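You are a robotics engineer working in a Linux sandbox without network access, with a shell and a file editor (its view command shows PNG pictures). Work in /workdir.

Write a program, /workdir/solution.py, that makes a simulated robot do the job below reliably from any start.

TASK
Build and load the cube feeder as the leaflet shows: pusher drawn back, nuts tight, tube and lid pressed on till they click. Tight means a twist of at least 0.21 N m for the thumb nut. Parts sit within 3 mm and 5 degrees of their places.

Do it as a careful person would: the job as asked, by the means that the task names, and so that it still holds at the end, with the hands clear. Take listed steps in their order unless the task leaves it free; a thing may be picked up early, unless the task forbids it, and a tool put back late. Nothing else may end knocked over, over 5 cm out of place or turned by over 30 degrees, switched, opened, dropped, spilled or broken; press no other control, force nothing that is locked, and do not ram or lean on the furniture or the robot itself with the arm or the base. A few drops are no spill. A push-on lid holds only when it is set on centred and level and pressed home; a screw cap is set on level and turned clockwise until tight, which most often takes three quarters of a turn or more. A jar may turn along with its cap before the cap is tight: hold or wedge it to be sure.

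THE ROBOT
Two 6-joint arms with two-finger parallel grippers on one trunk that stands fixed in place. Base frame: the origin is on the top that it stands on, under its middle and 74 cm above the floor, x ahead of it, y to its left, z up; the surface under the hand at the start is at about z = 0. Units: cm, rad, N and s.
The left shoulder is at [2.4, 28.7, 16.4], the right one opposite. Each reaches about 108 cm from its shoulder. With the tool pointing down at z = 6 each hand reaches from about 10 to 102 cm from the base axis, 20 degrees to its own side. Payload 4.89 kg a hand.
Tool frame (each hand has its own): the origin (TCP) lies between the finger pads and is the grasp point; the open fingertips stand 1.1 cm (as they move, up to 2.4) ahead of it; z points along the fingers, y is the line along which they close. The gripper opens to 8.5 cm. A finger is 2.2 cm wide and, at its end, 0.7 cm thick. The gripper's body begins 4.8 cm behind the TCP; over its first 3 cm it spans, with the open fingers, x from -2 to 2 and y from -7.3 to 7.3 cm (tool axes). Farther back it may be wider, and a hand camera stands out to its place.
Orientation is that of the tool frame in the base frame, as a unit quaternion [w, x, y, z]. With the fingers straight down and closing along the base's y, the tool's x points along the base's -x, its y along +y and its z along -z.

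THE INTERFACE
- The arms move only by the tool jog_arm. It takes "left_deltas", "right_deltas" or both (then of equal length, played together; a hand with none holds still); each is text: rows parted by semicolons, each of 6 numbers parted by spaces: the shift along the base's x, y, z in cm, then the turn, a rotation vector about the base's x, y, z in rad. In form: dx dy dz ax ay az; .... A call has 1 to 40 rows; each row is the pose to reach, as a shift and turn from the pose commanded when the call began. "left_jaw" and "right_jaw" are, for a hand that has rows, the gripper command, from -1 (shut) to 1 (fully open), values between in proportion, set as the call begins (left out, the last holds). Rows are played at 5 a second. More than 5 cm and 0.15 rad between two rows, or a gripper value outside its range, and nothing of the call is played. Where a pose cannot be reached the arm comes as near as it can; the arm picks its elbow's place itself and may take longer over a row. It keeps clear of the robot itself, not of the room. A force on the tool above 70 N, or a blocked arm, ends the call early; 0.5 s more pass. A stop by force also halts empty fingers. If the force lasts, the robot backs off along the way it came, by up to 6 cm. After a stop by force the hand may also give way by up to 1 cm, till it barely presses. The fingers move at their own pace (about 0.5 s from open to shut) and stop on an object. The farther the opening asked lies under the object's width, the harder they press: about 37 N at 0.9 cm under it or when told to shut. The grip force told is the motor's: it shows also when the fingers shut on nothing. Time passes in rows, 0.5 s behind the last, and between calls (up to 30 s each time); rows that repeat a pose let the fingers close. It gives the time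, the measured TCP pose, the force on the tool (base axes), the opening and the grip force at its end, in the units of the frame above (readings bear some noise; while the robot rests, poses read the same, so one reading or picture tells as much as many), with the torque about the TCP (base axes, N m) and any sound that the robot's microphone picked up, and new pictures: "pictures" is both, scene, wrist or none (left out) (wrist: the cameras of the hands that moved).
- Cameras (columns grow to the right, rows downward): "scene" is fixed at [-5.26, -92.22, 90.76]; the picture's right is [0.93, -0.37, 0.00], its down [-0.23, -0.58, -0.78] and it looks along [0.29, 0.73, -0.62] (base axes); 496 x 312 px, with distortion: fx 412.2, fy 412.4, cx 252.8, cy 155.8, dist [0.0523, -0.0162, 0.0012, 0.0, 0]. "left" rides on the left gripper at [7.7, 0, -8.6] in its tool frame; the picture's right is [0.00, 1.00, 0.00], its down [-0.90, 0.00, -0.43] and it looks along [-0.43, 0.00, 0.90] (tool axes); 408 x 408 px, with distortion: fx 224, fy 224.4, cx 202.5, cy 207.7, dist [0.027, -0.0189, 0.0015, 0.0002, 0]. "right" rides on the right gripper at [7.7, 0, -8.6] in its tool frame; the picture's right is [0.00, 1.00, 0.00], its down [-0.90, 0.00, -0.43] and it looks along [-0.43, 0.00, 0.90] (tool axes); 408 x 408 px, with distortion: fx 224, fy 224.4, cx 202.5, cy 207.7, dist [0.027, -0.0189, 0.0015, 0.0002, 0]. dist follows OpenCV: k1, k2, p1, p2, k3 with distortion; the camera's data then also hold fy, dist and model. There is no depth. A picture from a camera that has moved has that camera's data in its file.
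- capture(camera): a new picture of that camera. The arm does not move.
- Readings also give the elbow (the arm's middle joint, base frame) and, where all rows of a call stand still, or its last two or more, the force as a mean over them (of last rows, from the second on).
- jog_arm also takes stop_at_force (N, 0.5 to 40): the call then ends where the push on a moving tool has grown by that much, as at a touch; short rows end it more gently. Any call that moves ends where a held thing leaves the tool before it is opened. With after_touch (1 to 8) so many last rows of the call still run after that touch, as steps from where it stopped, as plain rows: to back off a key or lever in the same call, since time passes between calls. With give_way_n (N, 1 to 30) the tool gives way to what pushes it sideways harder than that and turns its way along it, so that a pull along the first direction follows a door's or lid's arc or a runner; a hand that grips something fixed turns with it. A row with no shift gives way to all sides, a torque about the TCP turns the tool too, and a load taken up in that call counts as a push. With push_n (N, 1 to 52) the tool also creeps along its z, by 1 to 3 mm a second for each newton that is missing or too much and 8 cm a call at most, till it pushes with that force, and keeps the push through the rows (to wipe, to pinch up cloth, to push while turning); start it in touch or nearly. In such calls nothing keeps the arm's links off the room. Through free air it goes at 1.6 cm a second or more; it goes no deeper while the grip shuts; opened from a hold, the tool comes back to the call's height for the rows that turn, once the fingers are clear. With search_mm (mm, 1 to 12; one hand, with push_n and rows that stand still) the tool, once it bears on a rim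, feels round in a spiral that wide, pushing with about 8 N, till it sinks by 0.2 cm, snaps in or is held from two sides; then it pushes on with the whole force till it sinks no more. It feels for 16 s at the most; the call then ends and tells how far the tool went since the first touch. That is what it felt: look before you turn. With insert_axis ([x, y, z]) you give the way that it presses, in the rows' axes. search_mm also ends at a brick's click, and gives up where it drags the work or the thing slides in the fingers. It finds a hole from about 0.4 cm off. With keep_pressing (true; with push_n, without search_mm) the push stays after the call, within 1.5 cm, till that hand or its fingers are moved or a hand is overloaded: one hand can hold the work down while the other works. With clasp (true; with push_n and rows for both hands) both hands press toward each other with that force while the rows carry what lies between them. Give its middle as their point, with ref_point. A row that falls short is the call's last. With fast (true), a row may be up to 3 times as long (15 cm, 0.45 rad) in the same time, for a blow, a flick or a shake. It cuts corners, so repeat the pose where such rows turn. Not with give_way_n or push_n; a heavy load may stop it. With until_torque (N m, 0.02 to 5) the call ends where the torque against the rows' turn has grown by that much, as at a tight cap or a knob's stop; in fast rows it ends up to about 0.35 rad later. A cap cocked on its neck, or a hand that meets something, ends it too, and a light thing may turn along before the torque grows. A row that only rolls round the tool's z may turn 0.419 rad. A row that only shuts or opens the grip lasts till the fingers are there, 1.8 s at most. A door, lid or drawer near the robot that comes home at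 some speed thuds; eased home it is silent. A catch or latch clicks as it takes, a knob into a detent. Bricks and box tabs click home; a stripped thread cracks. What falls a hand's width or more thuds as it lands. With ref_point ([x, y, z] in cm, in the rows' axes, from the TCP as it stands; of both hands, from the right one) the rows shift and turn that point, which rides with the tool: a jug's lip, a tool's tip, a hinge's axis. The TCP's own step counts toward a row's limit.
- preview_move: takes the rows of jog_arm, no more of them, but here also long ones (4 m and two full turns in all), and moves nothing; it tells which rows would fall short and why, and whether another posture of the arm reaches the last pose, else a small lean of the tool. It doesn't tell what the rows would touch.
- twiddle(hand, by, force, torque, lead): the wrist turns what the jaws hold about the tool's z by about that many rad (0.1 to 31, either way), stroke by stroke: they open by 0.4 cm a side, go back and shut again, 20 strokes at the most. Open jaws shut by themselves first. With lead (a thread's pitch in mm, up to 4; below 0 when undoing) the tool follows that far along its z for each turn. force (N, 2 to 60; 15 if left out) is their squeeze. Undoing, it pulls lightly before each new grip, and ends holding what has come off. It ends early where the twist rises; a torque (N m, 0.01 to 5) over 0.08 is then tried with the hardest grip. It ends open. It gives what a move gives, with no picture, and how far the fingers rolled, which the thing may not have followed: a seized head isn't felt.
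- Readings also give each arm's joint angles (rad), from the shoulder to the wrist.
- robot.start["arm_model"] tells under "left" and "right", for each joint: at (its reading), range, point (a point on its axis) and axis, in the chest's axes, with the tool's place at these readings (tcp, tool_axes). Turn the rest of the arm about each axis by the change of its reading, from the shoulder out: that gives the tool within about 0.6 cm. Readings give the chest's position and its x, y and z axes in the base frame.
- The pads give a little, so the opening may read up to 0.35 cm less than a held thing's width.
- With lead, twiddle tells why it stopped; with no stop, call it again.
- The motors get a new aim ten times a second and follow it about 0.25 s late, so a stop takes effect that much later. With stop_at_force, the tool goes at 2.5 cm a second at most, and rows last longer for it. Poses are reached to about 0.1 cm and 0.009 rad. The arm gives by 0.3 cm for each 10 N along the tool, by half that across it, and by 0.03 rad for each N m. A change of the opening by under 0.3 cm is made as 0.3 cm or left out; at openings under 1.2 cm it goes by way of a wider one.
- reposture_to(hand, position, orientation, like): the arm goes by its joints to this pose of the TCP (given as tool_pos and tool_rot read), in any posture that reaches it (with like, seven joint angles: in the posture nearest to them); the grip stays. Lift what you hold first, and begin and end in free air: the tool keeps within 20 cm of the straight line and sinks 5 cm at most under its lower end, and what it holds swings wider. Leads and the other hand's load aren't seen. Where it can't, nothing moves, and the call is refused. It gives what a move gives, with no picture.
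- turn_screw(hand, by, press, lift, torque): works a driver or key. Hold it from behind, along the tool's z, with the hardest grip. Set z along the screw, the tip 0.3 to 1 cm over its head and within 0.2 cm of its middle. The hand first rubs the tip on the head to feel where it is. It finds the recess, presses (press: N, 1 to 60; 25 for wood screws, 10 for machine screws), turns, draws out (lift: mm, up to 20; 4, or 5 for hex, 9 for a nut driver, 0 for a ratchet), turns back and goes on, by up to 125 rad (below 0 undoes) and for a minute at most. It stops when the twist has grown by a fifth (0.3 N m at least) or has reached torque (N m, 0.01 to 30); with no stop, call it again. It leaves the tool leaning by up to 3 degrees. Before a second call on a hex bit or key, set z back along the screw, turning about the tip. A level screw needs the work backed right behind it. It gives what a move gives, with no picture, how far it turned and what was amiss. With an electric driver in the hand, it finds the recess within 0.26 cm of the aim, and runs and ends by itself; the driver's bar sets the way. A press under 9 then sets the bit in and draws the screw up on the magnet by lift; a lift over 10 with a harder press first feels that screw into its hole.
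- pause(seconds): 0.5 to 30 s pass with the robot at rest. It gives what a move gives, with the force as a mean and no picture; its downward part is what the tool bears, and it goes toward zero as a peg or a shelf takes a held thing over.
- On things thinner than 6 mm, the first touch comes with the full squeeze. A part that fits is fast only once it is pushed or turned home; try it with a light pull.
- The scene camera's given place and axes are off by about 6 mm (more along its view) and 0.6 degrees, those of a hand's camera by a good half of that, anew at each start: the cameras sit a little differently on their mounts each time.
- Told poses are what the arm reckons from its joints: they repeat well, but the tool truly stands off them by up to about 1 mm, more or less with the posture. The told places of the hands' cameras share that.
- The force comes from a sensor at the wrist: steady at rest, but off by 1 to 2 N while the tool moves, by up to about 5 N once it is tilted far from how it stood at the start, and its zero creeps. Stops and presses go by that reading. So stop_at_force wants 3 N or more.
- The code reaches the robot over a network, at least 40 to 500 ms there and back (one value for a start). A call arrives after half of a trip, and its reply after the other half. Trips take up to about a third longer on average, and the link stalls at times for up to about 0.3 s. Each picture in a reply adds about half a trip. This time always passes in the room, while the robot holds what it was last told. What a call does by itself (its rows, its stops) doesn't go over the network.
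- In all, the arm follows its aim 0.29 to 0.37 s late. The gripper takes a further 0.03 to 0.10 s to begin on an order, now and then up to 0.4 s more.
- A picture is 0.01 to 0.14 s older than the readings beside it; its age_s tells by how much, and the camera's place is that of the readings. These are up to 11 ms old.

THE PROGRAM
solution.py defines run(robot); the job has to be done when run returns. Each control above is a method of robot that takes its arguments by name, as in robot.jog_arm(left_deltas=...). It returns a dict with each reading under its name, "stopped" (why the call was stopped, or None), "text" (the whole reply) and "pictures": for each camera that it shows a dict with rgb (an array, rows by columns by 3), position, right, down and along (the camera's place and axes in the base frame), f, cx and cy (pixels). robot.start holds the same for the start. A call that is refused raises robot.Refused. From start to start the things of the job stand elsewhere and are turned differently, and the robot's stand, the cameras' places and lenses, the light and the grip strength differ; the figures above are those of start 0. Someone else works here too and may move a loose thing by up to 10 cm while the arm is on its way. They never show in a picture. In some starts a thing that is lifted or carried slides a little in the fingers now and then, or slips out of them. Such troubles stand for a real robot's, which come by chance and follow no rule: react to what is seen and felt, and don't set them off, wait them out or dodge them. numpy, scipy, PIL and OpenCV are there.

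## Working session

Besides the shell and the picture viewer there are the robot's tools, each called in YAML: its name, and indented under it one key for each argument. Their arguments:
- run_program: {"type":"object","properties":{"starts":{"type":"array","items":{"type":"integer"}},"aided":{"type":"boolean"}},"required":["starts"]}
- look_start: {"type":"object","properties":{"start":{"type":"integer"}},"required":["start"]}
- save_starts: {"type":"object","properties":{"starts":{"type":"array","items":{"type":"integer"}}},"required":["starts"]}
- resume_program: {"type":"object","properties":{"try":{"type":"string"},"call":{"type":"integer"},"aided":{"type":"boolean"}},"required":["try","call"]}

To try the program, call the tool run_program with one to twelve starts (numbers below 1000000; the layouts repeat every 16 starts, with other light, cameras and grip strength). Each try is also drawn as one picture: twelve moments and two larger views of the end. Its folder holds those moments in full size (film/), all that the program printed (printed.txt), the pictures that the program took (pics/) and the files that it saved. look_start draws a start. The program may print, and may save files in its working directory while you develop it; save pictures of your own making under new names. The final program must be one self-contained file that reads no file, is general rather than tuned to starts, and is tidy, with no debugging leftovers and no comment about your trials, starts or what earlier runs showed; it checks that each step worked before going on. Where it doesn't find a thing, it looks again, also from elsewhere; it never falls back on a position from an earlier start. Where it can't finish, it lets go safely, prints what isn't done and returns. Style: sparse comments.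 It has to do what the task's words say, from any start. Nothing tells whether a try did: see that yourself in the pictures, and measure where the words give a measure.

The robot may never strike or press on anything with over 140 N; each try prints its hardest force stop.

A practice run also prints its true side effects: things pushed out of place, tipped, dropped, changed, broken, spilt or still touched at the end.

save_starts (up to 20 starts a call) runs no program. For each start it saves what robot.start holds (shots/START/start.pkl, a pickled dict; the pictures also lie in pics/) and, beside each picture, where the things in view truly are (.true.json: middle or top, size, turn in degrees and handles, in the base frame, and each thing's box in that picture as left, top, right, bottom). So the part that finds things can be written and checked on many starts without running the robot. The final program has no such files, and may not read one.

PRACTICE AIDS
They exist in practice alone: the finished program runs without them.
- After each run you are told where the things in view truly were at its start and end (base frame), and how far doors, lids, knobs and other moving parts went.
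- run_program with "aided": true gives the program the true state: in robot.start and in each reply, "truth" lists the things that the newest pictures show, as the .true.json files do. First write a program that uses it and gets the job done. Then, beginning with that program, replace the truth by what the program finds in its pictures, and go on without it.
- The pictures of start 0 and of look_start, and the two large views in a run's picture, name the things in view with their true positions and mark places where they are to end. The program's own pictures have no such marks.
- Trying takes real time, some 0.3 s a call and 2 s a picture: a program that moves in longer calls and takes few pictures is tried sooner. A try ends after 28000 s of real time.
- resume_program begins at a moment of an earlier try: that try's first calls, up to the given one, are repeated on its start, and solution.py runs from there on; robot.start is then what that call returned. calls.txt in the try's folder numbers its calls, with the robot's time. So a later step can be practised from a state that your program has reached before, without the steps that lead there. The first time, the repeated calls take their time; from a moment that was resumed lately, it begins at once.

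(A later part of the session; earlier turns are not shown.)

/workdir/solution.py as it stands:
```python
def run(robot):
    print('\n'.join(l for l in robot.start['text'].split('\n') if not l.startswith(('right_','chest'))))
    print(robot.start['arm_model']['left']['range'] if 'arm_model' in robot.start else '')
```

resume_program:
  try: "058_start191"
  call: 67

```text
start 191: the program ran to its end; ended at 147 s after 0 calls; force stops 0; side effects: feeder pusher is still touched; picture: runs/059_start191/film.png
truly, at the start (base frame, cm): feeder base middle [37.0, -4.3, 3.8], turned -90.0 degrees; pusher middle [46.5, 14.6, 3.7], turned -26.0 degrees; bridge plate middle [28.7, 16.8, 2.1], turned -169.0 degrees; test cube middle [26.6, -29.1, 2.5], turned -24.0 degrees; test cube middle [45.6, -22.9, 2.5], turned 54.0 degrees; test cube middle [42.2, -30.5, 2.5], turned 40.0 degrees; thumb nut middle [25.2, 0.6, 2.0], turned 56.0 degrees; thumb nut middle [46.4, 7.0, 2.0], turned 44.0 degrees; cube tube middle [47.0, -2.5, 4.5], turned 71.0 degrees; tube lid middle [34.7, -33.5, 2.1], turned 0.0 degrees; blue plug middle [54.2, 32.7, 0.7], turned -15.0 degrees; feeder leaflet middle [63.0, -9.6, 13.3], turned -92.0 degrees; blue plug middle [50.8, 32.7, 0.7], turned -176.0 degrees; green plug middle [47.2, 32.7, 0.7], turned -5.0 degrees; green plug middle [43.7, 32.7, 0.7], turned -64.0 degrees; white plug middle [40.2, 32.7, 0.7], turned -5.0 degrees
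truly, at the end (base frame, cm): feeder base middle [37.0, -4.3, 3.8], turned -90.0 degrees; pusher middle [37.1, 0.3, 10.3], turned -90.0 degrees; bridge plate middle [28.7, 16.7, 2.1], turned -169.0 degrees; test cube middle [26.6, -29.1, 2.5], turned -24.0 degrees; test cube middle [45.6, -22.9, 2.5], turned 54.0 degrees; test cube middle [42.2, -30.5, 2.5], turned 40.0 degrees; thumb nut middle [25.2, 0.6, 2.0], turned 56.0 degrees; thumb nut middle [46.4, 7.0, 2.0], turned 44.0 degrees; cube tube middle [47.0, -2.5, 4.5], turned 71.0 degrees; tube lid middle [34.7, -33.5, 2.1], turned 0.0 degrees; feeder kit board middle [37.0, -4.3, 0.6], turned -90.0 degrees; feeder leaflet middle [63.0, -9.6, 13.3], turned -92.0 degrees; green t-shirt middle [34.0, -59.3, 2.5], its own corners (two of the hem, then the upper outer ends) [[37.8, -60.8, 0.2], [33.8, -55.9, 3.9], [31.8, -48.6, 1.8], [39.2, -69.8, 0.1]], the middle of its top edge [22.1, -54.0, 0.5], 23% lying open; white plug middle [36.7, 32.7, 0.7], turned -64.0 degrees; white plug middle [40.2, 32.7, 0.7], turned -5.0 degrees; red plug middle [33.2, 32.7, 0.7], turned -4.0 degrees
time: 146.5
left_tool_pos: [36.97, 1.54, 15.88]
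left_tool_rot: [-0.001, 0.709, 0.705, 0.003]
left_force: [-0.2, 0.5, 0.0]
left_ft_torque: [-0.07, -0.01, 0.0]
left_grip_width: 2.81
left_finger_force: 41.9
left_joint angles: [0.654, 0.11, 0.0, 1.953, 2.063, 1.576, -0.922]
left_elbow: [9.3, 38.62, 58.61]
left joints allow a turn about the tool's z of: [2.094, -3.84]
[[-2.96706, 2.96706], [-1.65806, 1.95477], [0.0, 0.0], [0.03491, 2.86234], [-1.15192, 4.76475], [-2.96706, 2.96706], [-3.05433, 3.05433]]
```

```bash
cp /workdir/dev/final_f.py /workdir/solution.py; wc -l /workdir/solution.py; cd /workdir/dev && ls; ls /workdir/runs | tail -20
```

```text
2307 /workdir/solution.py
D.pkl
base.py
bench_dark.py
colstat.py
cubes.pkl
dbg.py
dims.py
e.py
e1.py
e2.py
e3.py
e4.py
e5.py
e6.py
e7.py
e8.py
ed.py
final.py
final_a.py
final_b.py
final_c.py
final_d.py
final_e.py
final_f.py
fit_base.py
fit_fing.py
fit_parts.py
geo.py
hands.py
last.py
lib.py
mc.py
mk.sh
mont.py
new.txt
nodbg.py
off.py
old.txt
p1_geometry.py
p2_b.py
p2_old.txt
p2_vision.py
p3_bak.py
p3_e.py
p3_motion.py
p4_b.py
p4_bak.py
p4_e.py
p4_task.py
seen.pkl
sheet.py
show.py
sv.py
t1.py
t10.py
t11.py
t12.py
t13.py
t14.py
t15.py
t16.py
t17.py
t18.py
t19.py
t2.py
t20.py
t21.py
t22.py
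t23.py
t24.py
t25.py
t26.py
t27.py
t3.py
t4.py
t5.py
t6.py
t7.py
t8.py
t9.py
tb.py
tblack.py
tc.py
tcal.py
tcube.py
tcv.py
tfun.py
th.py
thand.py
tl.py
tlid.py
tred.py
truth.py
tsurvey.py
tt.py
v1.py
x1.py
x2.py
x3.py
x4.py
x5.py
x6.py
x7.py
x8.py
x9.py
055_start179
055_start180
055_start181
056_start177
057_start171
057_start176
057_start177
058_start182
058_start183
058_start184
058_start185
058_start186
058_start187
058_start188
058_start189
058_start190
058_start191
058_start192
058_start193
059_start191
```

```bash
cd /workdir; sed -n 1,420p solution.py
```

```text
"""Builds and loads the cube feeder.

Every part is found in the hand cameras by fitting its 3-D model to the picture.
Poses are 4 x 4 matrices in the base frame; lengths are in cm, angles in rad.
"""
import collections
import contextlib
import functools
import itertools

import cv2
import numpy as np
from scipy.spatial import cKDTree
from scipy.spatial.transform import Rotation

PI = np.pi
UP = np.array([0.0, 0.0, 1.0])
BOARD_TOP = 1.2
BOARD_SIZE = (26.0, 56.0)


# ---------------------------------------------------------------- geometry

def pose(p=(0, 0, 0), turn=(0, 0, 0)):
    T = np.eye(4)
    T[:3, :3] = Rotation.from_rotvec(turn).as_matrix()
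    T[:3, 3] = p
    return T


def rot_x(a):
    return pose(turn=(a, 0, 0))


def rot_y(a):
    return pose(turn=(0, a, 0))


def rot_z(a):
    return pose(turn=(0, 0, a))


def spins(n):
    return [rot_z(2 * PI * k / n) for k in range(n)]


def inv(T):
    out = np.eye(4)
    out[:3, :3] = T[:3, :3].T
    out[:3, 3] = -T[:3, :3].T @ T[:3, 3]
    return out


def apply(T, X):
    return np.asarray(X, float) @ T[:3, :3].T + T[:3, 3]


def placed(T, p):
    out = T.copy()
    out[:3, 3] = p
    return out


def shifted(T, d):
    return placed(T, T[:3, 3] + d)


def turn_between(A, B):
    return Rotation.from_matrix(B[:3, :3] @ A[:3, :3].T).as_rotvec()


def blend(A, B, s):
    return placed(pose(turn=s * turn_between(A, B)) @ A, (1 - s) * A[:3, 3] + s * B[:3, 3])


def norm(v):
    return float(np.linalg.norm(v))


def wrap(a, period=2 * PI):
    return (a + period / 2) % period - period / 2


def yaw_of(T):
    return float(np.arctan2(T[1, 0] - T[0, 1], T[0, 0] + T[1, 1]))


def tilt_of(T):
    return float(np.arccos(np.clip(T[2, 2], -1, 1)))


DOWN = rot_y(PI)
FACES = [np.eye(4), rot_x(PI), rot_x(PI / 2), rot_x(-PI / 2), rot_y(PI / 2), rot_y(-PI / 2)]


def polygon(x, y, r, n, phase=0.0):
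    a = (np.arange(n) + phase) * 2 * PI / n
    return np.c_[x + r * np.cos(a), y + r * np.sin(a)]


class Solid:
    """A convex outline drawn up from z0 to z1, where it may have become another one with parallel sides."""

    def __init__(self, outline, z0, z1, top=None):
        self.outline, self.z0, self.z1 = outline, z0, z1
        low = np.c_[outline, np.full(len(outline), z0)]
        high = np.c_[outline if top is None else top, np.full(len(outline), z1)]
        side = np.cross(np.roll(low, -1, 0) - low, high - low)
        side /= np.linalg.norm(side, axis=1)[:, None]
        self.normals = np.r_[side, [UP, -UP]]
        self.offsets = np.r_[(side * low).sum(1), z1, -z0]
        self.corners = np.r_[low, high]

    def distance(self, X):
        return (X @ self.normals.T - self.offsets).max(1)

    def hull(self, step=1.0):
        ring = np.vstack([np.linspace(a, b, int(norm(b - a) / step) + 1, endpoint=False)
                          for a, b in zip(self.outline, np.roll(self.outline, -1, 0))])
        layers = [(ring, z) for z in np.linspace(self.z0, self.z1, int((self.z1 - self.z0) / step) + 2)]
        layers.append(((ring[::2] + ring.mean(0)) / 2, self.z0))
        return np.vstack([np.c_[xy, np.full(len(xy), z)] for xy, z in layers])

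    def blocks(self, X, eye, grow):
        a = self.offsets + grow - X @ self.normals.T
        b = (eye - X) @ self.normals.T
        t = a / np.where(np.abs(b) < 1e-9, 1e-9, b)
        leave = np.where(b > -1e-9, t, 1.0).min(1)
        enter = np.where(b <= -1e-9, t, 0.0).max(1)
        return leave > enter


def box(x0, x1, y0, y1, z0, z1):
    y0, y1 = sorted((y0, y1))
    return Solid(np.array([[x0, y0], [x1, y0], [x1, y1], [x0, y1]], float), z0, z1)


def frame(ax, ay, inner, z0, z1):
    return [box(-ax, ax, inner, ay, z0, z1), box(-ax, ax, -ay, -inner, z0, z1),
            box(inner, ax, -inner, inner, z0, z1), box(-ax, -inner, -inner, inner, z0, z1)]


def funnel(outer, low, high, z0, z1):
    def side(inner, R):
        return np.array([[-outer, -outer], [outer, -outer], [inner, -inner], [-inner, -inner]]) @ R[:2, :2].T

    return [Solid(side(low, R), z0, z1, side(high, R)) for R in spins(4)]


class Shape:
    """Solids with points along their edges. Lines are drawn on top; clear solids hide nothing."""

    def __init__(self, solids, lines=(), clear=(), step=0.16):
        self.solids, self.clear, self.all_solids = solids, clear, list(solids) + list(clear)
        self.corners = np.vstack([s.corners for s in self.all_solids])
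        self.hull = np.vstack([s.hull() for s in self.all_solids])
        self.centre = np.vstack([s.corners for s in solids]).mean(0)
        self.middle = (self.corners.min(0) + self.corners.max(0)) / 2
        self.radius = np.linalg.norm(self.corners - self.middle, axis=1).max()
        edges = []
        for s in solids:
            n = len(s.outline)
            for i in range(n):
                a, b = s.corners[[i, n + i]], s.corners[[(i + 1) % n, n + (i + 1) % n]]
                edges += [(a[0], b[0], 0), (a[1], b[1], 0), (a[0], a[1], int(n > 4))]
        for loop in lines:
            edges += [(a, b, 2) for a, b in zip(loop, np.roll(loop, -1, 0))]
        points, tangents, kinds = [], [], []
        for a, b, kind in edges:
            n = max(1, int(norm(b - a) / step))
            points.append(a + np.outer((np.arange(n) + 0.5) / n, b - a))
            tangents.append(np.tile((b - a) / norm(b - a), (n, 1)))
            kinds.append(np.full(n, kind))
        P, T, kind = np.vstack(points), np.vstack(tangents), np.concatenate(kinds)
        u = np.cross(T, UP)
        u[np.linalg.norm(u, axis=1) < 0.1] = (1, 0, 0)
        v = np.cross(T, u)
        filled = sum((self.distance(P + 0.02 * (np.cos(a) * u + np.sin(a) * v), True) < 0).astype(int)
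                     for a in (np.arange(8) + 0.5) * PI / 4)
        keep = (kind > 0) | ((filled != 4) & (filled < 8))
        self.points, self.tangents, self.smooth = P[keep], T[keep], kind[keep] == 1

    def distance(self, X, opaque=False):
        return np.min([s.distance(X) for s in (self.solids if opaque else self.all_solids)], axis=0)

    def blocks(self, X, eye, grow=-0.012):
        return np.any([s.blocks(X, eye, grow) for s in self.solids], axis=0)


def circle(x, y, r, z):
    return np.c_[polygon(x, y, r, 14), np.full(14, z)]


# ---------------------------------------------------------------- the kit

CHUTE_X, STUD_Y, STUD_TOP = 1.2, 4.0, 5.25
FLOOR, BLOCK_TOP, DECK, SOCKET_TOP = 1.0, 3.7, 4.5, 5.5
TUBE_HEIGHT, CUBE_SIZE = 6.6, 2.5


def base_shape():
    solids = [box(-8.4, 8.4, -5.6, 5.6, 0.2, FLOOR), box(-8.06, -7.42, -2.1, 2.1, FLOOR, 2.2),
              box(6.86, 7.5, -2.1, 2.1, FLOOR, 1.6)]
    for s in (1, -1):
        solids += [box(-1.2, 3.6, 1.5 * s, 5.3 * s, FLOOR, BLOCK_TOP),
                   box(-7.42, -1.2, 1.5 * s, 2.1 * s, FLOOR, 2.2),
                   box(3.6, 6.86, 1.5 * s, 2.1 * s, FLOOR, 1.6),
                   Solid(polygon(CHUTE_X, STUD_Y * s, 0.33, 10), BLOCK_TOP, STUD_TOP)]
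    return Shape(solids, step=0.25)


def cube_shape():
    h = CUBE_SIZE / 2
    a = h - 0.045  # the rounded edges show a little inside the faces
    holes = [np.roll(circle(0, 0, 0.35, s * h), k, 1) + (0, 0, h) for s in (1, -1) for k in range(3)]
    return Shape([box(-a, a, -a, a, h - a, h + a)], holes, step=0.12)


BASE = base_shape()
CUBE = cube_shape()
PUSHER = Shape([box(-3.5, 3.5, -1.4, 1.4, 0, 2.4), box(-3.5, -1.95, -1.4, 1.4, 2.4, 5.0)])
BRIDGE = Shape(frame(2.4, 5.3, 1.44, 0, 0.8) + frame(2.1, 2.1, 1.71, 0.8, 1.8),
               [circle(0, s * STUD_Y, 0.45, z) for s in (1, -1) for z in (0, 0.8)])
NUT = Shape([Solid(polygon(0, 0, 1.5, 12, 0.5), 0.5, 1.5), Solid(polygon(0, 0, 0.84, 16), 0, 0.5)],
            [circle(0, 0, 0.42, z) for z in (0, 1.5)], step=0.1)
TUBE = Shape(funnel(2.0, 1.38, 1.65, 5.6, TUBE_HEIGHT), clear=[box(-1.66, 1.66, -1.66, 1.66, 0, 5.6)], step=0.12)
LID = Shape([box(-2.33, 2.33, -2.33, 2.33, 0, 1.15), Solid(polygon(0, 0, 0.97, 24), 1.15, 2.42)],
            [box(-2.03, 2.03, -2.03, 2.03, 0, 1).corners[:4]], step=0.12)
BOARD = Shape([box(-BOARD_SIZE[0] / 2, BOARD_SIZE[0] / 2, -BOARD_SIZE[1] / 2, BOARD_SIZE[1] / 2, 0, BOARD_TOP)],
              step=0.6)
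LEAFLET = Shape([Solid(np.array([[-0.2, -1], [20, -1], [14, 27], [13, 27], [-0.2, 0.5]]), -22, 22)], step=9)


def about_middle(shape, turns):
    return [pose(shape.middle) @ R @ pose(-shape.middle) for R in turns]


class Part:
    """A loose part. Its rests are the ways in which it may lie, each with the step and span of its turn."""

    def __init__(self, name, shape, colour, symmetries, rests):
        self.name, self.shape, self.colour = name, shape, colour
        self.symmetries = about_middle(shape, symmetries)
        self.rests = [rot_z(np.radians(a)) @ R for R, step, span in rests for a in np.arange(0, span, step)]
        self.pose = self.last_seen = None
        self.fitted = self.fast = self.done = self.sought = False
        self.false_alarms, self.failures = [], 0

    @property
    def middle(self):
        return apply(self.pose, self.shape.middle)

    def most_upright(self, T):
        if self.shape is NUT and abs(T[2, 2]) < 0.99:
            return T @ rot_z(-np.arctan2(T[2, 0], T[2, 1]))  # it lies on one of its flats
        return max((T @ S for S in self.symmetries), key=lambda P: round(P[2, 2], 3))


def kit_parts():
    level, over, side = FACES[:3]
    parts = [
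        Part("pusher", PUSHER, "orange", spins(1),
             [(R, 12, 360) for R in (level, *FACES[2:], rot_y(PI + 0.45))]),
        Part("bridge", BRIDGE, "blue", spins(2),
             [(level, 10, 180), (over, 10, 180), (side, 15, 360),
              (rot_y(PI / 2), 12, 360), (rot_x(PI + 0.3), 12, 360)]),
        Part("tube", TUBE, "orange", spins(4), [(level, 10, 90), (over, 10, 90), (rot_x(PI / 2 - 0.06), 12, 360)]),
        Part("lid", LID, "dark", spins(4), [(level, 10, 90), (over, 10, 90), (side, 20, 360), (rot_x(2.3), 20, 360)])]
    for name in ("first nut", "second nut"):
        parts.append(Part(name, NUT, "dark", spins(12),
                          [(level, 10, 30), (over, 10, 30)] + [(rot_x(a), 30, 360) for a in (0.55, 1.0, PI / 2, 2.3)]))
    for colour in ("red", "yellow", "green"):
        parts.append(Part(colour + " cube", CUBE, colour, [F @ S for F in FACES for S in spins(4)],
                          [(level, 10, 90), (rot_x(0.5), 20, 360), (pose(turn=(0.675, 0.675, 0)), 20, 120)]))
    return {part.name: part for part in parts}


# ---------------------------------------------------------------- the gripper

FULL_OPEN = 8.5
CAMERA = pose((7.7, 0, -8.6)) @ rot_y(-0.4445) @ rot_z(PI / 2)


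def reach_of(width):
    """How far the fingertips stand ahead of the TCP at this opening."""
    return np.sqrt(5.7 ** 2 - (width / 2 - 0.6) ** 2) - 3.33


def finger_solids(width):
    y, tip = width / 2, reach_of(width)
    out = []
    for s in (1, -1):
        out += [box(-1.1, 1.1, s * y, s * (y + 0.75), tip - 3.75, tip),
                box(-0.75, 0.75, s * (y + 0.7), s * (y + 1.45), tip - 4.5, tip - 1.2),
                box(-1.9, 1.9, s * y, s * (y + 2.0), tip - 6.5, tip - 3.9),
                box(-1.4, 1.4, s * (y + 1.5), s * (y + 3.2), tip - 7.0, tip - 4.9)]
    return out


def skin(solid, step):
    low, high = solid.corners.min(0), solid.corners.max(0)
    axes = [np.linspace(a, b, int(np.ceil((b - a) / step)) + 1) for a, b in zip(low, high)]
    X = np.array(list(itertools.product(*axes)))
    return X[np.abs(solid.distance(X)) < 1e-6]


def ring_points(r, heights):
    return np.vstack([np.c_[polygon(0, 0, r, 12), np.full(12, z)] for z in heights])


HAND_BODY = np.vstack([skin(box(-2, 2, -7.3, 7.3, -9, -4.8), 2.0), skin(box(2, 10.5, -3, 3, -13, -7.2), 2.0),
                       ring_points(4.3, (-8, -11, -14, -17)), ring_points(6.0, (-20, -24, -28))])


@functools.lru_cache(64)
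def hand_points(width):
    steps = (0.55, 1.1, 1.5, 2.0) * 2
    return np.vstack([skin(s, step) for s, step in zip(finger_solids(width), steps)] + [HAND_BODY])


# ---------------------------------------------------------------- pictures

WOOD_TINT = np.array([0.32, -0.33])


class Eye:
    """What has been learnt about a hand camera: its mount error, lens scale and the board's colour in it."""

    def __init__(self):
        self.mount, self.zoom, self.tint = np.eye(4), 1.0, None


def step_up(x, width):
    return np.clip(0.5 + x / width, 0, 1)


class View:
    def __init__(self, picture, tool, width, eye):
        self.tool, self.width, self.eye = tool, width, eye
        self.lens = [float(picture[k]) for k in ("f", "fy", "cx", "cy")] + list(picture["dist"])
        u, _, vt = np.linalg.svd(np.array([picture["right"], picture["down"], picture["along"]], float).T)
        self.told = pose(picture["position"])
        self.told[:3, :3] = u @ vt
        self.image = cv2.GaussianBlur(np.asarray(picture["rgb"], np.float32), (0, 0), 0.6)
        self.size = np.array(self.image.shape[1::-1])
        self.fingers = finger_solids(width)
        self.free = self._free_pixels()
        self.plate = np.zeros_like(self.free)
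        self.masks = self._classify()

    @property
    def camera(self):
        return self.told @ self.eye.mount

    def gradients(self):
        image = cv2.GaussianBlur(self.image, (0, 0), 1.0)
        return cv2.Sobel(image, -1, 1, 0) / 8, cv2.Sobel(image, -1, 0, 1) / 8

    def project(self, X):
        f, fy, cx, cy, k1, k2, p1, p2, k3 = self.lens
        Y = apply(inv(self.camera), np.atleast_2d(X))
        depth = np.maximum(Y[:, 2], 0.3)
        x, y = Y[:, 0] / depth, Y[:, 1] / depth
        r2 = np.minimum(x * x + y * y, 2.0)
        g = 1 + r2 * (k1 + r2 * (k2 + r2 * k3))
        return np.c_[f * (x * g + 2 * p1 * x * y + p2 * (r2 + 2 * x * x)),
                     fy * (y * g + p1 * (r2 + 2 * y * y) + 2 * p2 * x * y)] * self.eye.zoom + (cx, cy)

    def point_at(self, uv, z):
        f, fy, cx, cy = self.lens[:4]
        K = np.array([[f * self.eye.zoom, 0, cx], [0, fy * self.eye.zoom, cy], [0, 0, 1]])
        xy = cv2.undistortPoints(np.array([[uv]], float), K, np.array(self.lens[4:], float))[0, 0]
        origin, ray = self.camera[:3, 3], self.camera[:3, :3] @ np.r_[xy, 1]
        return origin + ray * (z - origin[2]) / min(ray[2], -0.05)

    def scale_at(self, point):
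        return self.lens[0] / max(apply(inv(self.camera), point)[2], 1.0)

    def draw(self, solids, T):
        mask = np.zeros(self.image.shape[:2], np.uint8)
        uv = np.clip(self.project(apply(T, np.vstack([s.corners for s in solids]))), -2000, 2000)
        for corners in np.split(uv, np.cumsum([len(s.corners) for s in solids])[:-1]):
            cv2.fillConvexPoly(mask, cv2.convexHull(np.round(corners * 16).astype(np.int32)), 1, shift=4)
        return mask

    def lookup(self, mask, uv):
        ij = np.round(uv).astype(int)
        inside = ((ij >= 3) & (ij < self.size - 3)).all(1)
        ij = np.clip(ij, 0, self.size - 1)
        return np.where(inside, mask[ij[:, 1], ij[:, 0]], 0)

    def sees(self, X):
        return self.lookup(self.free, self.project(X)) > 0

    def _free_pixels(self):
        flanks = [box(-1, 1, s * self.width / 2, s * 16, -6, reach_of(self.width) - 4.4) for s in (1, -1)]
        hand = self.draw(self.fingers + flanks, self.tool)
        hand[int(0.92 * self.size[1]):] = 1
        return 1 - cv2.dilate(hand, np.ones((9, 9), np.uint8))

    def _classify(self):
        """Soft masks of the kit's colours, from log colour ratios taken against the board's."""
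        logs = np.log(cv2.GaussianBlur(self.image, (0, 0), 0.5) + 4)
        u, v, light = logs[..., 0] - logs[..., 1], logs[..., 2] - logs[..., 1], logs.mean(2)
        usable = (self.free > 0) & (light > 4.0)
        if self.eye.tint is None:
            counts, us, vs = np.histogram2d(u[usable], v[usable], 60, [(-0.6, 0.6), (-0.8, 0.4)])
            counts = cv2.GaussianBlur(counts, (0, 0), 1)
            wood = np.roll(cv2.GaussianBlur(counts, (0, 0), 1), np.round(-WOOD_TINT / 0.02).astype(int), (0, 1))
            i, j = np.unravel_index((counts * wood).argmax(), counts.shape)
            self.eye.tint = np.array([us[i:i + 2].mean(), vs[j:j + 2].mean()])
        board = usable & (np.hypot(u - self.eye.tint[0], v - self.eye.tint[1]) < 0.05)
        if board.sum() > 8000:
            self.eye.tint = np.array([np.median(u[board]), np.median(v[board])])
        u, v = u - self.eye.tint[0], v - self.eye.tint[1]
        from_wood = np.hypot(u - WOOD_TINT[0], v - WOOD_TINT[1])
        ground = board | (usable & (from_wood < 0.1))
        light = light - (np.median(light[ground]) if ground.sum() > 500 else 5.0)
        around = cv2.morphologyEx(np.minimum(light, 0.05), cv2.MORPH_CLOSE, np.ones((61, 61), np.uint8))
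```

```bash
cd /workdir/dev; wc -l p*_*.py; sed -n 1,420p p4_task.py
```

```text
   318 p1_geometry.py
   562 p2_b.py
   579 p2_vision.py
   392 p3_bak.py
   393 p3_e.py
   407 p3_motion.py
  1002 p4_b.py
   926 p4_bak.py
  1032 p4_e.py
  1042 p4_task.py
  6653 total


# ---------------------------------------------------------------- the job

ORDER = ("pusher", "bridge", "first nut", "second nut", "tube", "red cube", "yellow cube", "green cube", "lid")
PUSHER_BACK, PUSHER_ENTRY, PUSHER_GAP = -3.9, 0.55, 0.36
LID_DEPTH, OUTLET_X = 0.8, 5.35
CUBE_SHIFT, CUBE_PLAY, CUBE_TURN = 0.25, 0.19, np.radians(4.2)
MOST_FAILURES = 14
WALL_BEHIND = 21.0  # a wall may rise right behind the leaflet's stand
NUT_WIDTH, RUN_DOWN, NUT_TWIST, LEAST_TWIST = 2.9, 25.0, 0.31, 0.26
CLOSE_UPS = ((-1, 4.5, 15), (-8, -4.5, 15))
OUTLET_VIEWS = ((16, 18), (15, 20), (15, 21), (14, 20))
FEEDER_LEVELS = BOARD_TOP + np.array([FLOOR, 2.3, BLOCK_TOP, SOCKET_TOP, DECK + TUBE_HEIGHT])
PLATE_SPOTS = [(x, y, FLOOR + 1) for x in (-7, -4, 6.5) for y in (-4, 4)] + [(5.2, 0, FLOOR + 1)]
LEVEL = (1, 1, 0.001, 1e-4, 1e-4, 0.2)


def note(*words):
    print(*words)


class Hands:
    """Moves the arms about without touching anything."""

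    def __init__(self, robot):
        readings = dict(robot.start)
        self.bench = Bench()
        self.arms = {side: Arm(robot, side, readings, self.bench) for side in ("left", "right")}
        self.parts = self.bench.parts
        self.busy = self.upset = None

    @staticmethod
    def outline(arm, first, last=None):
        """Points on the hand while it goes from one width to another, or on it and a load that may slide."""
        if arm.part is not None:
            load = apply(arm.grip, arm.part.shape.hull)
            return np.vstack([hand_points(round(arm.width, 1)), load, load + arm.overlap * UP])
        last = first if last is None else last
        widths = np.linspace(first, last, 1 + int(np.ceil(abs(last - first) / 2.9 - 0.1)))
        return np.unique(np.vstack([hand_points(round(width, 1)) for width in widths]), axis=0)

    def passes(self, arm, T, points, margin):
        if self.bench.room(T, points, arm.part)[1] < margin:
            return False
        q = arm.inverse(T)
        return q is None or arm.clear_of_room(q, -0.4)

    def route(self, arm, start, goal, roll, width):
        """Poses from start to goal that climb over whatever lies between. A load is carried low."""
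        points = self.outline(arm, arm.width, width)
        far = norm(goal[:2, 3] - start[:2, 3]) > 4 or norm(turn_between(start, goal)) > 0.3
        floor = 0 if not far else 2.0 if arm.part else 7.5
        level = placed(goal, (*goal[:2, 3], start[2, 3]))
        poses = [start] + arm.line(start, level, roll, 3.0)
        ends = np.array([start[2, 3], goal[2, 3]])
        lows = np.full(len(poses), ends.min()) if arm.part else np.linspace(*ends, len(poses))
        heights = []
        for T, z in zip(poses, lows):
            z = max(z, floor - (points @ T[2, :3]).min())
            while z < 40 and not self.passes(arm, placed(T, (*T[:2, 3], z)), points, 0.5 + 0.7 * far):
                z += 0.7
            heights.append(z)
        heights[0], heights[-1] = max(heights[0], ends[0]), max(heights[-1], ends[1])
        apart = np.abs(np.subtract.outer(range(len(poses)), range(len(poses))))
        heights = (np.array(heights) - 3.0 * np.maximum(apart - 1, 0)).max(1)
        poses = [placed(T, (*T[:2, 3], z)) for T, z in zip(poses, heights)]
        up = arm.line(start, poses[0]) if heights[0] > ends[0] + 0.1 else []
        down = poses[-1:] + arm.line(poses[-1], goal, stride=2.5) if heights[-1] > ends[1] + 0.1 else []
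        return up + poses[0 if up else 1:] + down

    def travel(self, arm, goal, width=None):
        q = arm.solve(goal, 0, 0.05)
        if q is None:
            raise Trouble(f"the {arm.side} arm cannot reach {goal[:3, 3].round(1)}")
        start, roll = arm.tool, arm.roll_sign * (q[-1] - arm.joints[-1])
        path = self.route(arm, start, goal, roll, width)
        if any(arm.solve(T, -0.5, 0.03) is None for T in path[1:-1:2]):
            path = self.detour(arm, goal, width) or path
        sweep = self.outline(arm, arm.width, width)
        while width is not None and len(path) > 1 and self.bench.room(arm.tool, sweep)[1] < 0.1:
            arm.follow([path.pop(0)])  # the fingers keep still till they have room
        arm.follow(path + [goal], width)
        if norm(arm.tool[:3, 3] - goal[:3, 3]) > 0.3 or norm(turn_between(arm.tool, goal)) > 0.02:
            arm.move(goal)
        if norm(arm.tool[:3, 3] - goal[:3, 3]) > 0.5 or norm(turn_between(arm.tool, goal)) > 0.04:
            arm.missed.append(goal)
            raise Trouble(f"the {arm.side} arm fell short of {goal[:3, 3].round(1)}")

    def detour(self, arm, goal, width):
        """A way round, farther out from the arm's foot, with the turning done out there."""
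        points = self.outline(arm, arm.width, width)
        for distance in (8, 15):
            stops = [arm.tool, arm.tool, goal, goal]
            for k in (1, 2):
                out = stops[k][:2, 3] - arm.points[0][:2]
                push = np.clip(25 + distance - norm(out), 0, distance)
                stops[k] = shifted(stops[k], (*(out / norm(out) * push), 2))
                while stops[k][2, 3] < 40 and min(self.bench.room(stops[k], points, arm.part)) < 1.5:
                    stops[k] = shifted(stops[k], UP)
            angles = [arm.joints] + [arm.solve(T, 0, 0.05) for T in stops[1:]]
            if all(q is not None for q in angles):
                path = sum((self.route(arm, A, B, arm.roll_sign * (b[-1] - a[-1]), width)
                            for A, B, a, b in zip(stops, stops[1:], angles, angles[1:])), [])
                if all(arm.solve(T, -0.5, 0.03) is not None for T in path[1:-1:2]):
                    note("detour", distance)
                    return path
        note("no detour")
        return None

    def take_turn(self, arm):
        """Gets the other arm out of the way."""
        if self.busy is not arm:
            other = next(other for other in self.arms.values() if other is not arm)
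            self.travel(other, other.rest)
            self.busy = arm

    @staticmethod
    def leaning(arm, point, lean, way):
        """A turn that leans the hand's top some way; 0 is straight away from the arm's foot."""
        out = apply(rot_z(way), np.r_[point[:2] - arm.points[0][:2], 0])
        return pose(turn=lean * np.cross(UP, out / norm(out)))

    def view_poses(self, arm, point, offsets, yaw):
        """Tool poses that put the camera at these offsets from a point, turned as near to yaw as can be reached."""
        points = self.outline(arm, 0, FULL_OPEN)
        turns = (0, 0.6, -0.6, 1.3, -1.3, 2.1, -2.1, PI)
        for way, rise, lean, turn in itertools.product((0, PI, 2.1, -2.1), (0, 4, 9), (0, 0.3, 0.55), turns):
            R = self.leaning(arm, point, lean, way) @ rot_z(yaw + turn)
            poses = [placed(R @ DOWN, point + apply(R, offset + rise * UP) - apply(R @ DOWN, CAMERA[:3, 3]))
                     for offset in offsets]
            if all(min(self.bench.room(T, points, arm.part)) > 1.0 and arm.solve(T) is not None for T in poses):
                return poses
        raise Trouble(f"the {arm.side} camera cannot get a view of {point.round(1)}")

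    def look_at(self, arm, point, offsets, yaw=0.0):
        self.take_turn(arm)
        views = []
        for T in self.view_poses(arm, np.asarray(point, float), np.array(offsets, float), yaw):
            self.travel(arm, T, None if arm.part else FULL_OPEN)
            views.append(arm.look())
            views[-1].mark_plate(self.bench.assembly())
        return views

    def arms_near(self, point, bias=0.0):
        sides = ("left", "right") if point[1] > self.bench.base[1, 3] / 2 + bias else ("right", "left")
        return [self.arms[side] for side in sides]


class Finder(Hands):
    """Keeps track of where things are."""

    def survey(self, x=36.0, height=42.0):
        R, views = rot_y(0.21) @ DOWN, []
        for side, ys in (("left", (24, 4)), ("right", (-36, -16))):
            arm = self.arms[side]
            if arm.tool[2, 3] < 29:
                self.travel(arm, placed(DOWN, (max(arm.tool[0, 3], 38), arm.tool[1, 3], 31)))
            self.take_turn(arm)
            for y in ys:
                self.travel(arm, placed(R, (x, y, height) - apply(R, CAMERA[:3, 3])), FULL_OPEN)
                views.append(arm.look())
        return views

    def sight_base(self, views):
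        fits = []
        for T in base_guesses(views):
            near = sorted(views, key=lambda v: norm(v.camera[:2, 3] - T[:2, 3]))[:1]
            blockers = [(shape, T @ inv(self.bench.base) @ place) for shape, place in self.bench.assembly()[1:]]
            T = align(BASE, T, near, (5, 4, 3, 2, 1.5), (3, 3, 0.3, 0.01, 0.01, 1), blockers=blockers)
            fits.append((support(BASE, T, near, blockers=blockers), T))
        score, T = max(fits, key=lambda f: f[0], default=(0, None))
        note("base seen", [round(f[0], 2) for f in fits])
        if score < 0.5:
            raise Trouble("the feeder base is not in view")
        self.move_base(placed(T, (*T[:2, 3], BOARD_TOP)))

    def move_base(self, T):
        for part in self.parts.values():
            if part.fitted:
                part.pose = T @ inv(self.bench.base) @ part.pose
        self.bench.base = T

    def track_base(self, views, held=(), spread=FLAT):
        """Updates the base's pose; tells whether it is still about where it was."""
        blockers = self.bench.assembly()[1:] + list(held)
        T = align(BASE, self.bench.base, views, (6, 4, 3, 2, 1.5, 1.2), spread, blockers=blockers)
        score = support(BASE, T, views, blockers=blockers)
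        note("base", round(score, 2), (T[:3, 3] - self.bench.base[:3, 3]).round(3), round(np.degrees(wrap(yaw_of(T) - yaw_of(self.bench.base))), 2))
        if score > 0.5:
            self.move_base(T)
        return score > 0.5

    def check_base(self, arm, views, strict=False):
        if not self.track_base(views):
            self.find_base(arm)
            if strict:
                raise Trouble("the feeder base is not where it was")

    def find_base(self, arm):
        views = self.look_at(arm, self.bench.base[:3, 3], [(-2, 0, 32)])
        self.sight_base(views)
        views = self.look_at(arm, self.bench.base[:3, 3], [(-1, 4, 28), (-8, -4, 28)])
        if not self.track_base(views, spread=(3, 3, 0.02, 0.01, 0.01, 1)):
            raise Trouble("the feeder base cannot be made out")

    def calibrate_arm(self, arm):
        middle = apply(self.bench.base, (0, 0, 3))
        views = self.look_at(arm, middle, [(-1, 0, 24)])
        for yaw, offset in ((0.0, (-10, 0, 15)), (1.5, (-7, 0, 16)), (-1.5, (-7, 0, 16)), (-2.4, (-4, 0, 17))):
            views += self.look_at(arm, middle, [offset], arm.sign * yaw)
        T = calibrate(arm.eye, BASE, self.bench.base, views, 0.02)
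        scores = [support(BASE, T, [view]) for view in views]
        note("calibrated", arm.side, np.round(scores, 2), arm.eye.mount[:3, 3].round(3),
             np.degrees(turn_between(np.eye(4), arm.eye.mount)).round(2), round(arm.eye.zoom, 4),
             T[:3, 3].round(2), np.degrees(turn_between(np.eye(4), T)).round(2))
        if min(scores) < 0.5:
            arm.eye.mount, arm.eye.zoom = np.eye(4), 1.0
            raise Trouble("the views of the base do not agree")
        arm.calibrated = True
        self.move_base(T)

    def take_stock(self):
        bench = self.bench
        views = self.survey()
        bench.board = find_board(views)
        bench.leaflet = None if bench.board is None else find_leaflet(views, bench.board)
        if bench.leaflet is None:
            raise Trouble("the board or the leaflet is not in view")
        bench.wall = bench.leaflet[0, 3] + WALL_BEHIND
        self.sight_base(views)
        for side in ("right", "left"):
            if not self.arms[side].calibrated:
                self.calibrate_arm(self.arms[side])
        bench.board = align(BOARD, bench.board, views, (4, 3, 2, 1.5), FLAT)
        note("board", bench.board[:2, 3].round(2), np.degrees(yaw_of(bench.board)).round(1), "leaflet", bench.leaflet[:2, 3].round(1))
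        for part in self.parts.values():
            part.pose = None
        for part in self.parts.values():
            self.sight(part, views, 0.55)
        bench.note_clutter(views)

    def blockers_for(self, part, on_feeder=None):
        """What may hide the part or pass for it; for a part that lies on the feeder, only the latter."""
        if self.bench.on_feeder(part.middle) if on_feeder is None else on_feeder:
            return [(p.shape, p.pose) for p in self.parts.values()
                    if p is not part and p.pose is not None and p.colour == part.colour]
        return [(shape, T) for shape, T in self.bench.things(part)
                if shape is not LEAFLET and (shape is not BASE or part.colour == "dark")]

    def loose_parts(self):
        return [p for p in self.parts.values() if not p.fitted and all(p is not arm.part for arm in self.arms.values())]

    def sight(self, part, views, least, near=None, on_feeder=False):
        """Takes the best match wherever the part's colour shows in the work area, if it is good enough."""
        bench, shown = self.bench, self.blockers_for(part, on_feeder)
        top = max(apply(T, shape.corners)[:, 2].max() for shape, T in bench.assembly())
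        levels = [z for z in FEEDER_LEVELS if z < top + 0.5] if on_feeder else [BOARD_TOP]
        spots = [(view, uv, view.point_at(uv, z + part.shape.centre[2]), z)
                 for view in views for uv in blobs(view, part, shown) for z in levels]
        if on_feeder and part.colour == "dark":
            spots += [(view, view.project(point)[0], point, levels[0])
                      for view in views for point in apply(bench.base, PLATE_SPOTS) if view.sees(point)[0]]
        spots.sort(key=lambda s: norm(s[2] - s[0].camera[:3, 3]))
        done, found = [], []
        for view, uv, point, z in spots:
            summit = view.point_at(uv, 2 * part.shape.middle[2])
            wanted = bench.on_feeder(point) if on_feeder else bench.in_work_area(summit)
            too_far = near is not None and norm((point - near)[:2]) > 18
            if not wanted or too_far or any(norm(point - p) < 1.2 for p in done):
                continue
            done.append(point)
            others = sorted((v for v in views if v is not view and v.sees(point)[0]),
                            key=lambda v: norm(v.camera[:3, 3] - point))
            floor = z if on_feeder else bench.level_at(point)
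            for finalists in (3, 9):
                score, T = recognise(part, [view] + others[:1], uv, floor, bench.bed_gap, shown, finalists)
                if not 0.4 < score < 0.75:
                    break
            middle, gaps = apply(T, part.shape.middle), bench.part_gap(apply(T, part.shape.hull), part)
            doubts = sum(norm(middle - p) < 2 for p in part.false_alarms) + bench.cluttered(middle)
            if bench.in_work_area(middle) and np.percentile(gaps, 12) > -0.15:
                found.append((score - 0.1 * doubts, T))
                if found[-1][0] > 0.8:
                    break
        found.sort(key=lambda f: -f[0])
        note("sighted", part.name, on_feeder, [(round(float(s), 2), apply(T, part.shape.middle).round(1).tolist(), round(np.degrees(tilt_of(T)))) for s, T in found[:2]])
        if found and found[0][0] > least:
            part.pose = found[0][1]
            return True
        return False

    def search(self, part):
        """Looks round where the part was last seen, then on the feeder and over the bench from several heights."""
        if part.last_seen is not None:
            spot = np.r_[part.last_seen[:2], BOARD_TOP]
            if self.sight(part, self.look_at(self.arms_near(spot)[0], spot, [(-2, 5, 30), (-6, -5, 30)]), 0.62, spot):
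                return
        for turn, (x, height, least) in enumerate(((36, 42, 0.58), (28, 38, 0.5), (42, 46, 0.42))):
            if part.last_seen is not None or turn == 2:
                spot = apply(self.bench.base, (0, 0, 4))
                views = self.look_at(self.arms_near(spot)[0], spot, [(-1, 4, 23), (-5, -4, 23)], (0, 1.3, -1.3)[turn])
                if self.sight(part, views, least + 0.1, on_feeder=True):
                    return
            if self.sight(part, self.survey(x, height), least):
                return
        raise Trouble(f"the {part.name} is nowhere to be seen")

    def lose(self, part, where=None):
        part.last_seen = part.middle if where is None else where
        part.pose, part.fitted, part.fast, part.sought = None, False, False, False

    def doubt(self, part):
        part.false_alarms.append(part.middle)
        self.lose(part)

    def review(self, views):
        """Makes sure that the loose parts in these views are still where they were."""
        for part in self.loose_parts():
            if part.pose is not None:
                share = coverage(part, part.pose, views, self.blockers_for(part), unseen=1.0)
                if share < 0.4 and support(part.shape, part.pose, views) < 0.6:
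                    note("doubtful", part.name, round(share, 2))
                    if not self.sight(part, views, 0.62, part.middle) and share < 0.15:
                        self.lose(part)

    def round_up(self, wanted):
        """Looks for the wanted part, and once for any other that is lost, lest the hand run into it."""
        if wanted.pose is None:
            self.search(wanted)
        for part in self.loose_parts():
            if part.pose is None and not part.sought:
                part.sought = True
                with contextlib.suppress(Trouble):
                    self.search(part)

    def overlook(self, arm, part):
        """Looks over the way from the part to the base."""
        views = self.look_at(arm, (2 * part.middle + self.bench.base[:3, 3]) / 3, [(-5, 0, 32)])
        if views[0].sees(apply(self.bench.base, BASE.hull)).mean() > 0.6:
            self.check_base(arm, views)
        self.review(views)

    def examine(self, arm, part):
        """Measures a loose part from close by."""
        middle, heights = part.middle, apply(part.pose, part.shape.corners)[:, 2]
        views = self.look_at(arm, (*middle[:2], heights.max()), CLOSE_UPS, (0, 0, 1.3, -1.3)[part.failures % 4])
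        blockers = self.blockers_for(part)
        uv = views[0].project(apply(part.pose, part.shape.centre))[0]
        floor = max(self.bench.level_at(middle), heights.min() - 0.3)
        score, T = recognise(part, views, uv, floor, self.bench.bed_gap, blockers, 10, part.pose)
        note("examined", part.name, arm.side, round(score, 2), apply(T, part.shape.middle).round(2), np.degrees([yaw_of(T), tilt_of(T)]).round(1))
        if score < 0.6:
            self.doubt(part)
            raise Trouble(f"the {part.name} is not where it was")
        part.pose = self.steadied(part, T, views, blockers)
        self.bench.claim(part)
        return views

    def steadied(self, part, T, views, blockers=()):
        """A part that is nearly level lies quite level, and as high as what it lies on."""
        if tilt_of(T) > 0.07:
            return T
        level = self.bench.level_at(T[:3, 3])
        grounded = abs(T[2, 3] - level) < 0.25
        T = placed(rot_z(yaw_of(T)), (*T[:2, 3], level if grounded else T[2, 3]))
        spread = (3, 3, 0.006 if grounded else 0.3, 1e-4, 1e-4, 1)
        return align(part.shape, T, views, (2, 1.5, 1.2), spread, blockers=blockers)

    def track(self, part, views, held=()):
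        """Refines where a fitted part stands, at its known height; tells whether it seems to be there."""
        blockers = self.bench.assembly(part) + list(held)
        T = align(part.shape, part.pose, views, (3, 2, 1.5, 1.2), LEVEL, blockers=blockers)
        score = support(part.shape, T, views, blockers=blockers)
        note("tracked", part.name, round(score, 2), (T[:3, 3] - part.pose[:3, 3]).round(2), round(np.degrees(wrap(yaw_of(T) - yaw_of(part.pose))), 1))
        if score > 0.45 and norm(T[:3, 3] - part.pose[:3, 3]) < 0.25:
            part.pose = T
        return score > 0.4


class Handler(Finder):
    """Picks parts up and sets them down."""

    def grasp_room(self, part, grasp, T):
        """How freely the open hand comes down to this grasp on the part lying at T; below 0 if it does not."""
        points, tool = hand_points(grasp.opening), T @ grasp.tool
        drop = reach_of(grasp.width) - reach_of(grasp.opening)
        least = 1.0
        for z in (drop, -1.5, -3.5):
            ground, things = self.bench.room(tool @ pose((0, 0, z)), points, part)
            least = min(least, 3 * (ground - 0.12), things - 0.2)
            if least < 0:
                break
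        return least

    @staticmethod
    def reachable(arm, tool):
        return all(arm.solve(tool @ pose((0, 0, z))) is not None for z in (0, -4))

    def pick(self, arm, part, grasp, views):
        """Checks from just above that the part is still there, and grips it."""
        self.travel(arm, part.pose @ grasp.tool @ pose((0, 0, -3.5)), grasp.opening)
        view = arm.look()
        T = align(part.shape, part.pose, [view], (4, 3, 2), (1, 1, 0.01, 0.01, 0.01, 0.3), held=True)
        there, moved = support(part.shape, T, [view], held=True), norm(apply(T, part.shape.middle) - part.middle)
        note("above", part.name, round(there, 2), (T[:3, 3] - part.pose[:3, 3]).round(2), "lean", round(np.degrees(lean_of(arm.tool))), "depth", grasp.depth, "w", grasp.width)
        if there < 0.4 or moved > 0.35:
            raise Trouble(f"the {part.name} has moved")
        blockers = self.blockers_for(part)
        T = align(part.shape, part.pose, views + [view], (2, 1.5, 1.2), blockers=blockers)
        part.pose = self.steadied(part, T, views + [view], blockers)
        goal = part.pose @ grasp.tool
        if arm.feel(goal, 6, 0.5) and norm(arm.tool[:3, 3] - goal[:3, 3]) > 0.3:
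            raise Trouble(f"the fingers met something beside the {part.name}")
        arm.settle(goal, tolerance=0.07)
        arm.set_width(grasp.width + 0.25)
        arm.set_width(0)
        note("gripped", part.name, arm.width, arm.reading("finger_force"), arm.force)
        if not grasp.width - 0.45 < arm.width < grasp.width + 0.3:
            arm.set_width(max(grasp.opening, arm.width + 0.8))
```

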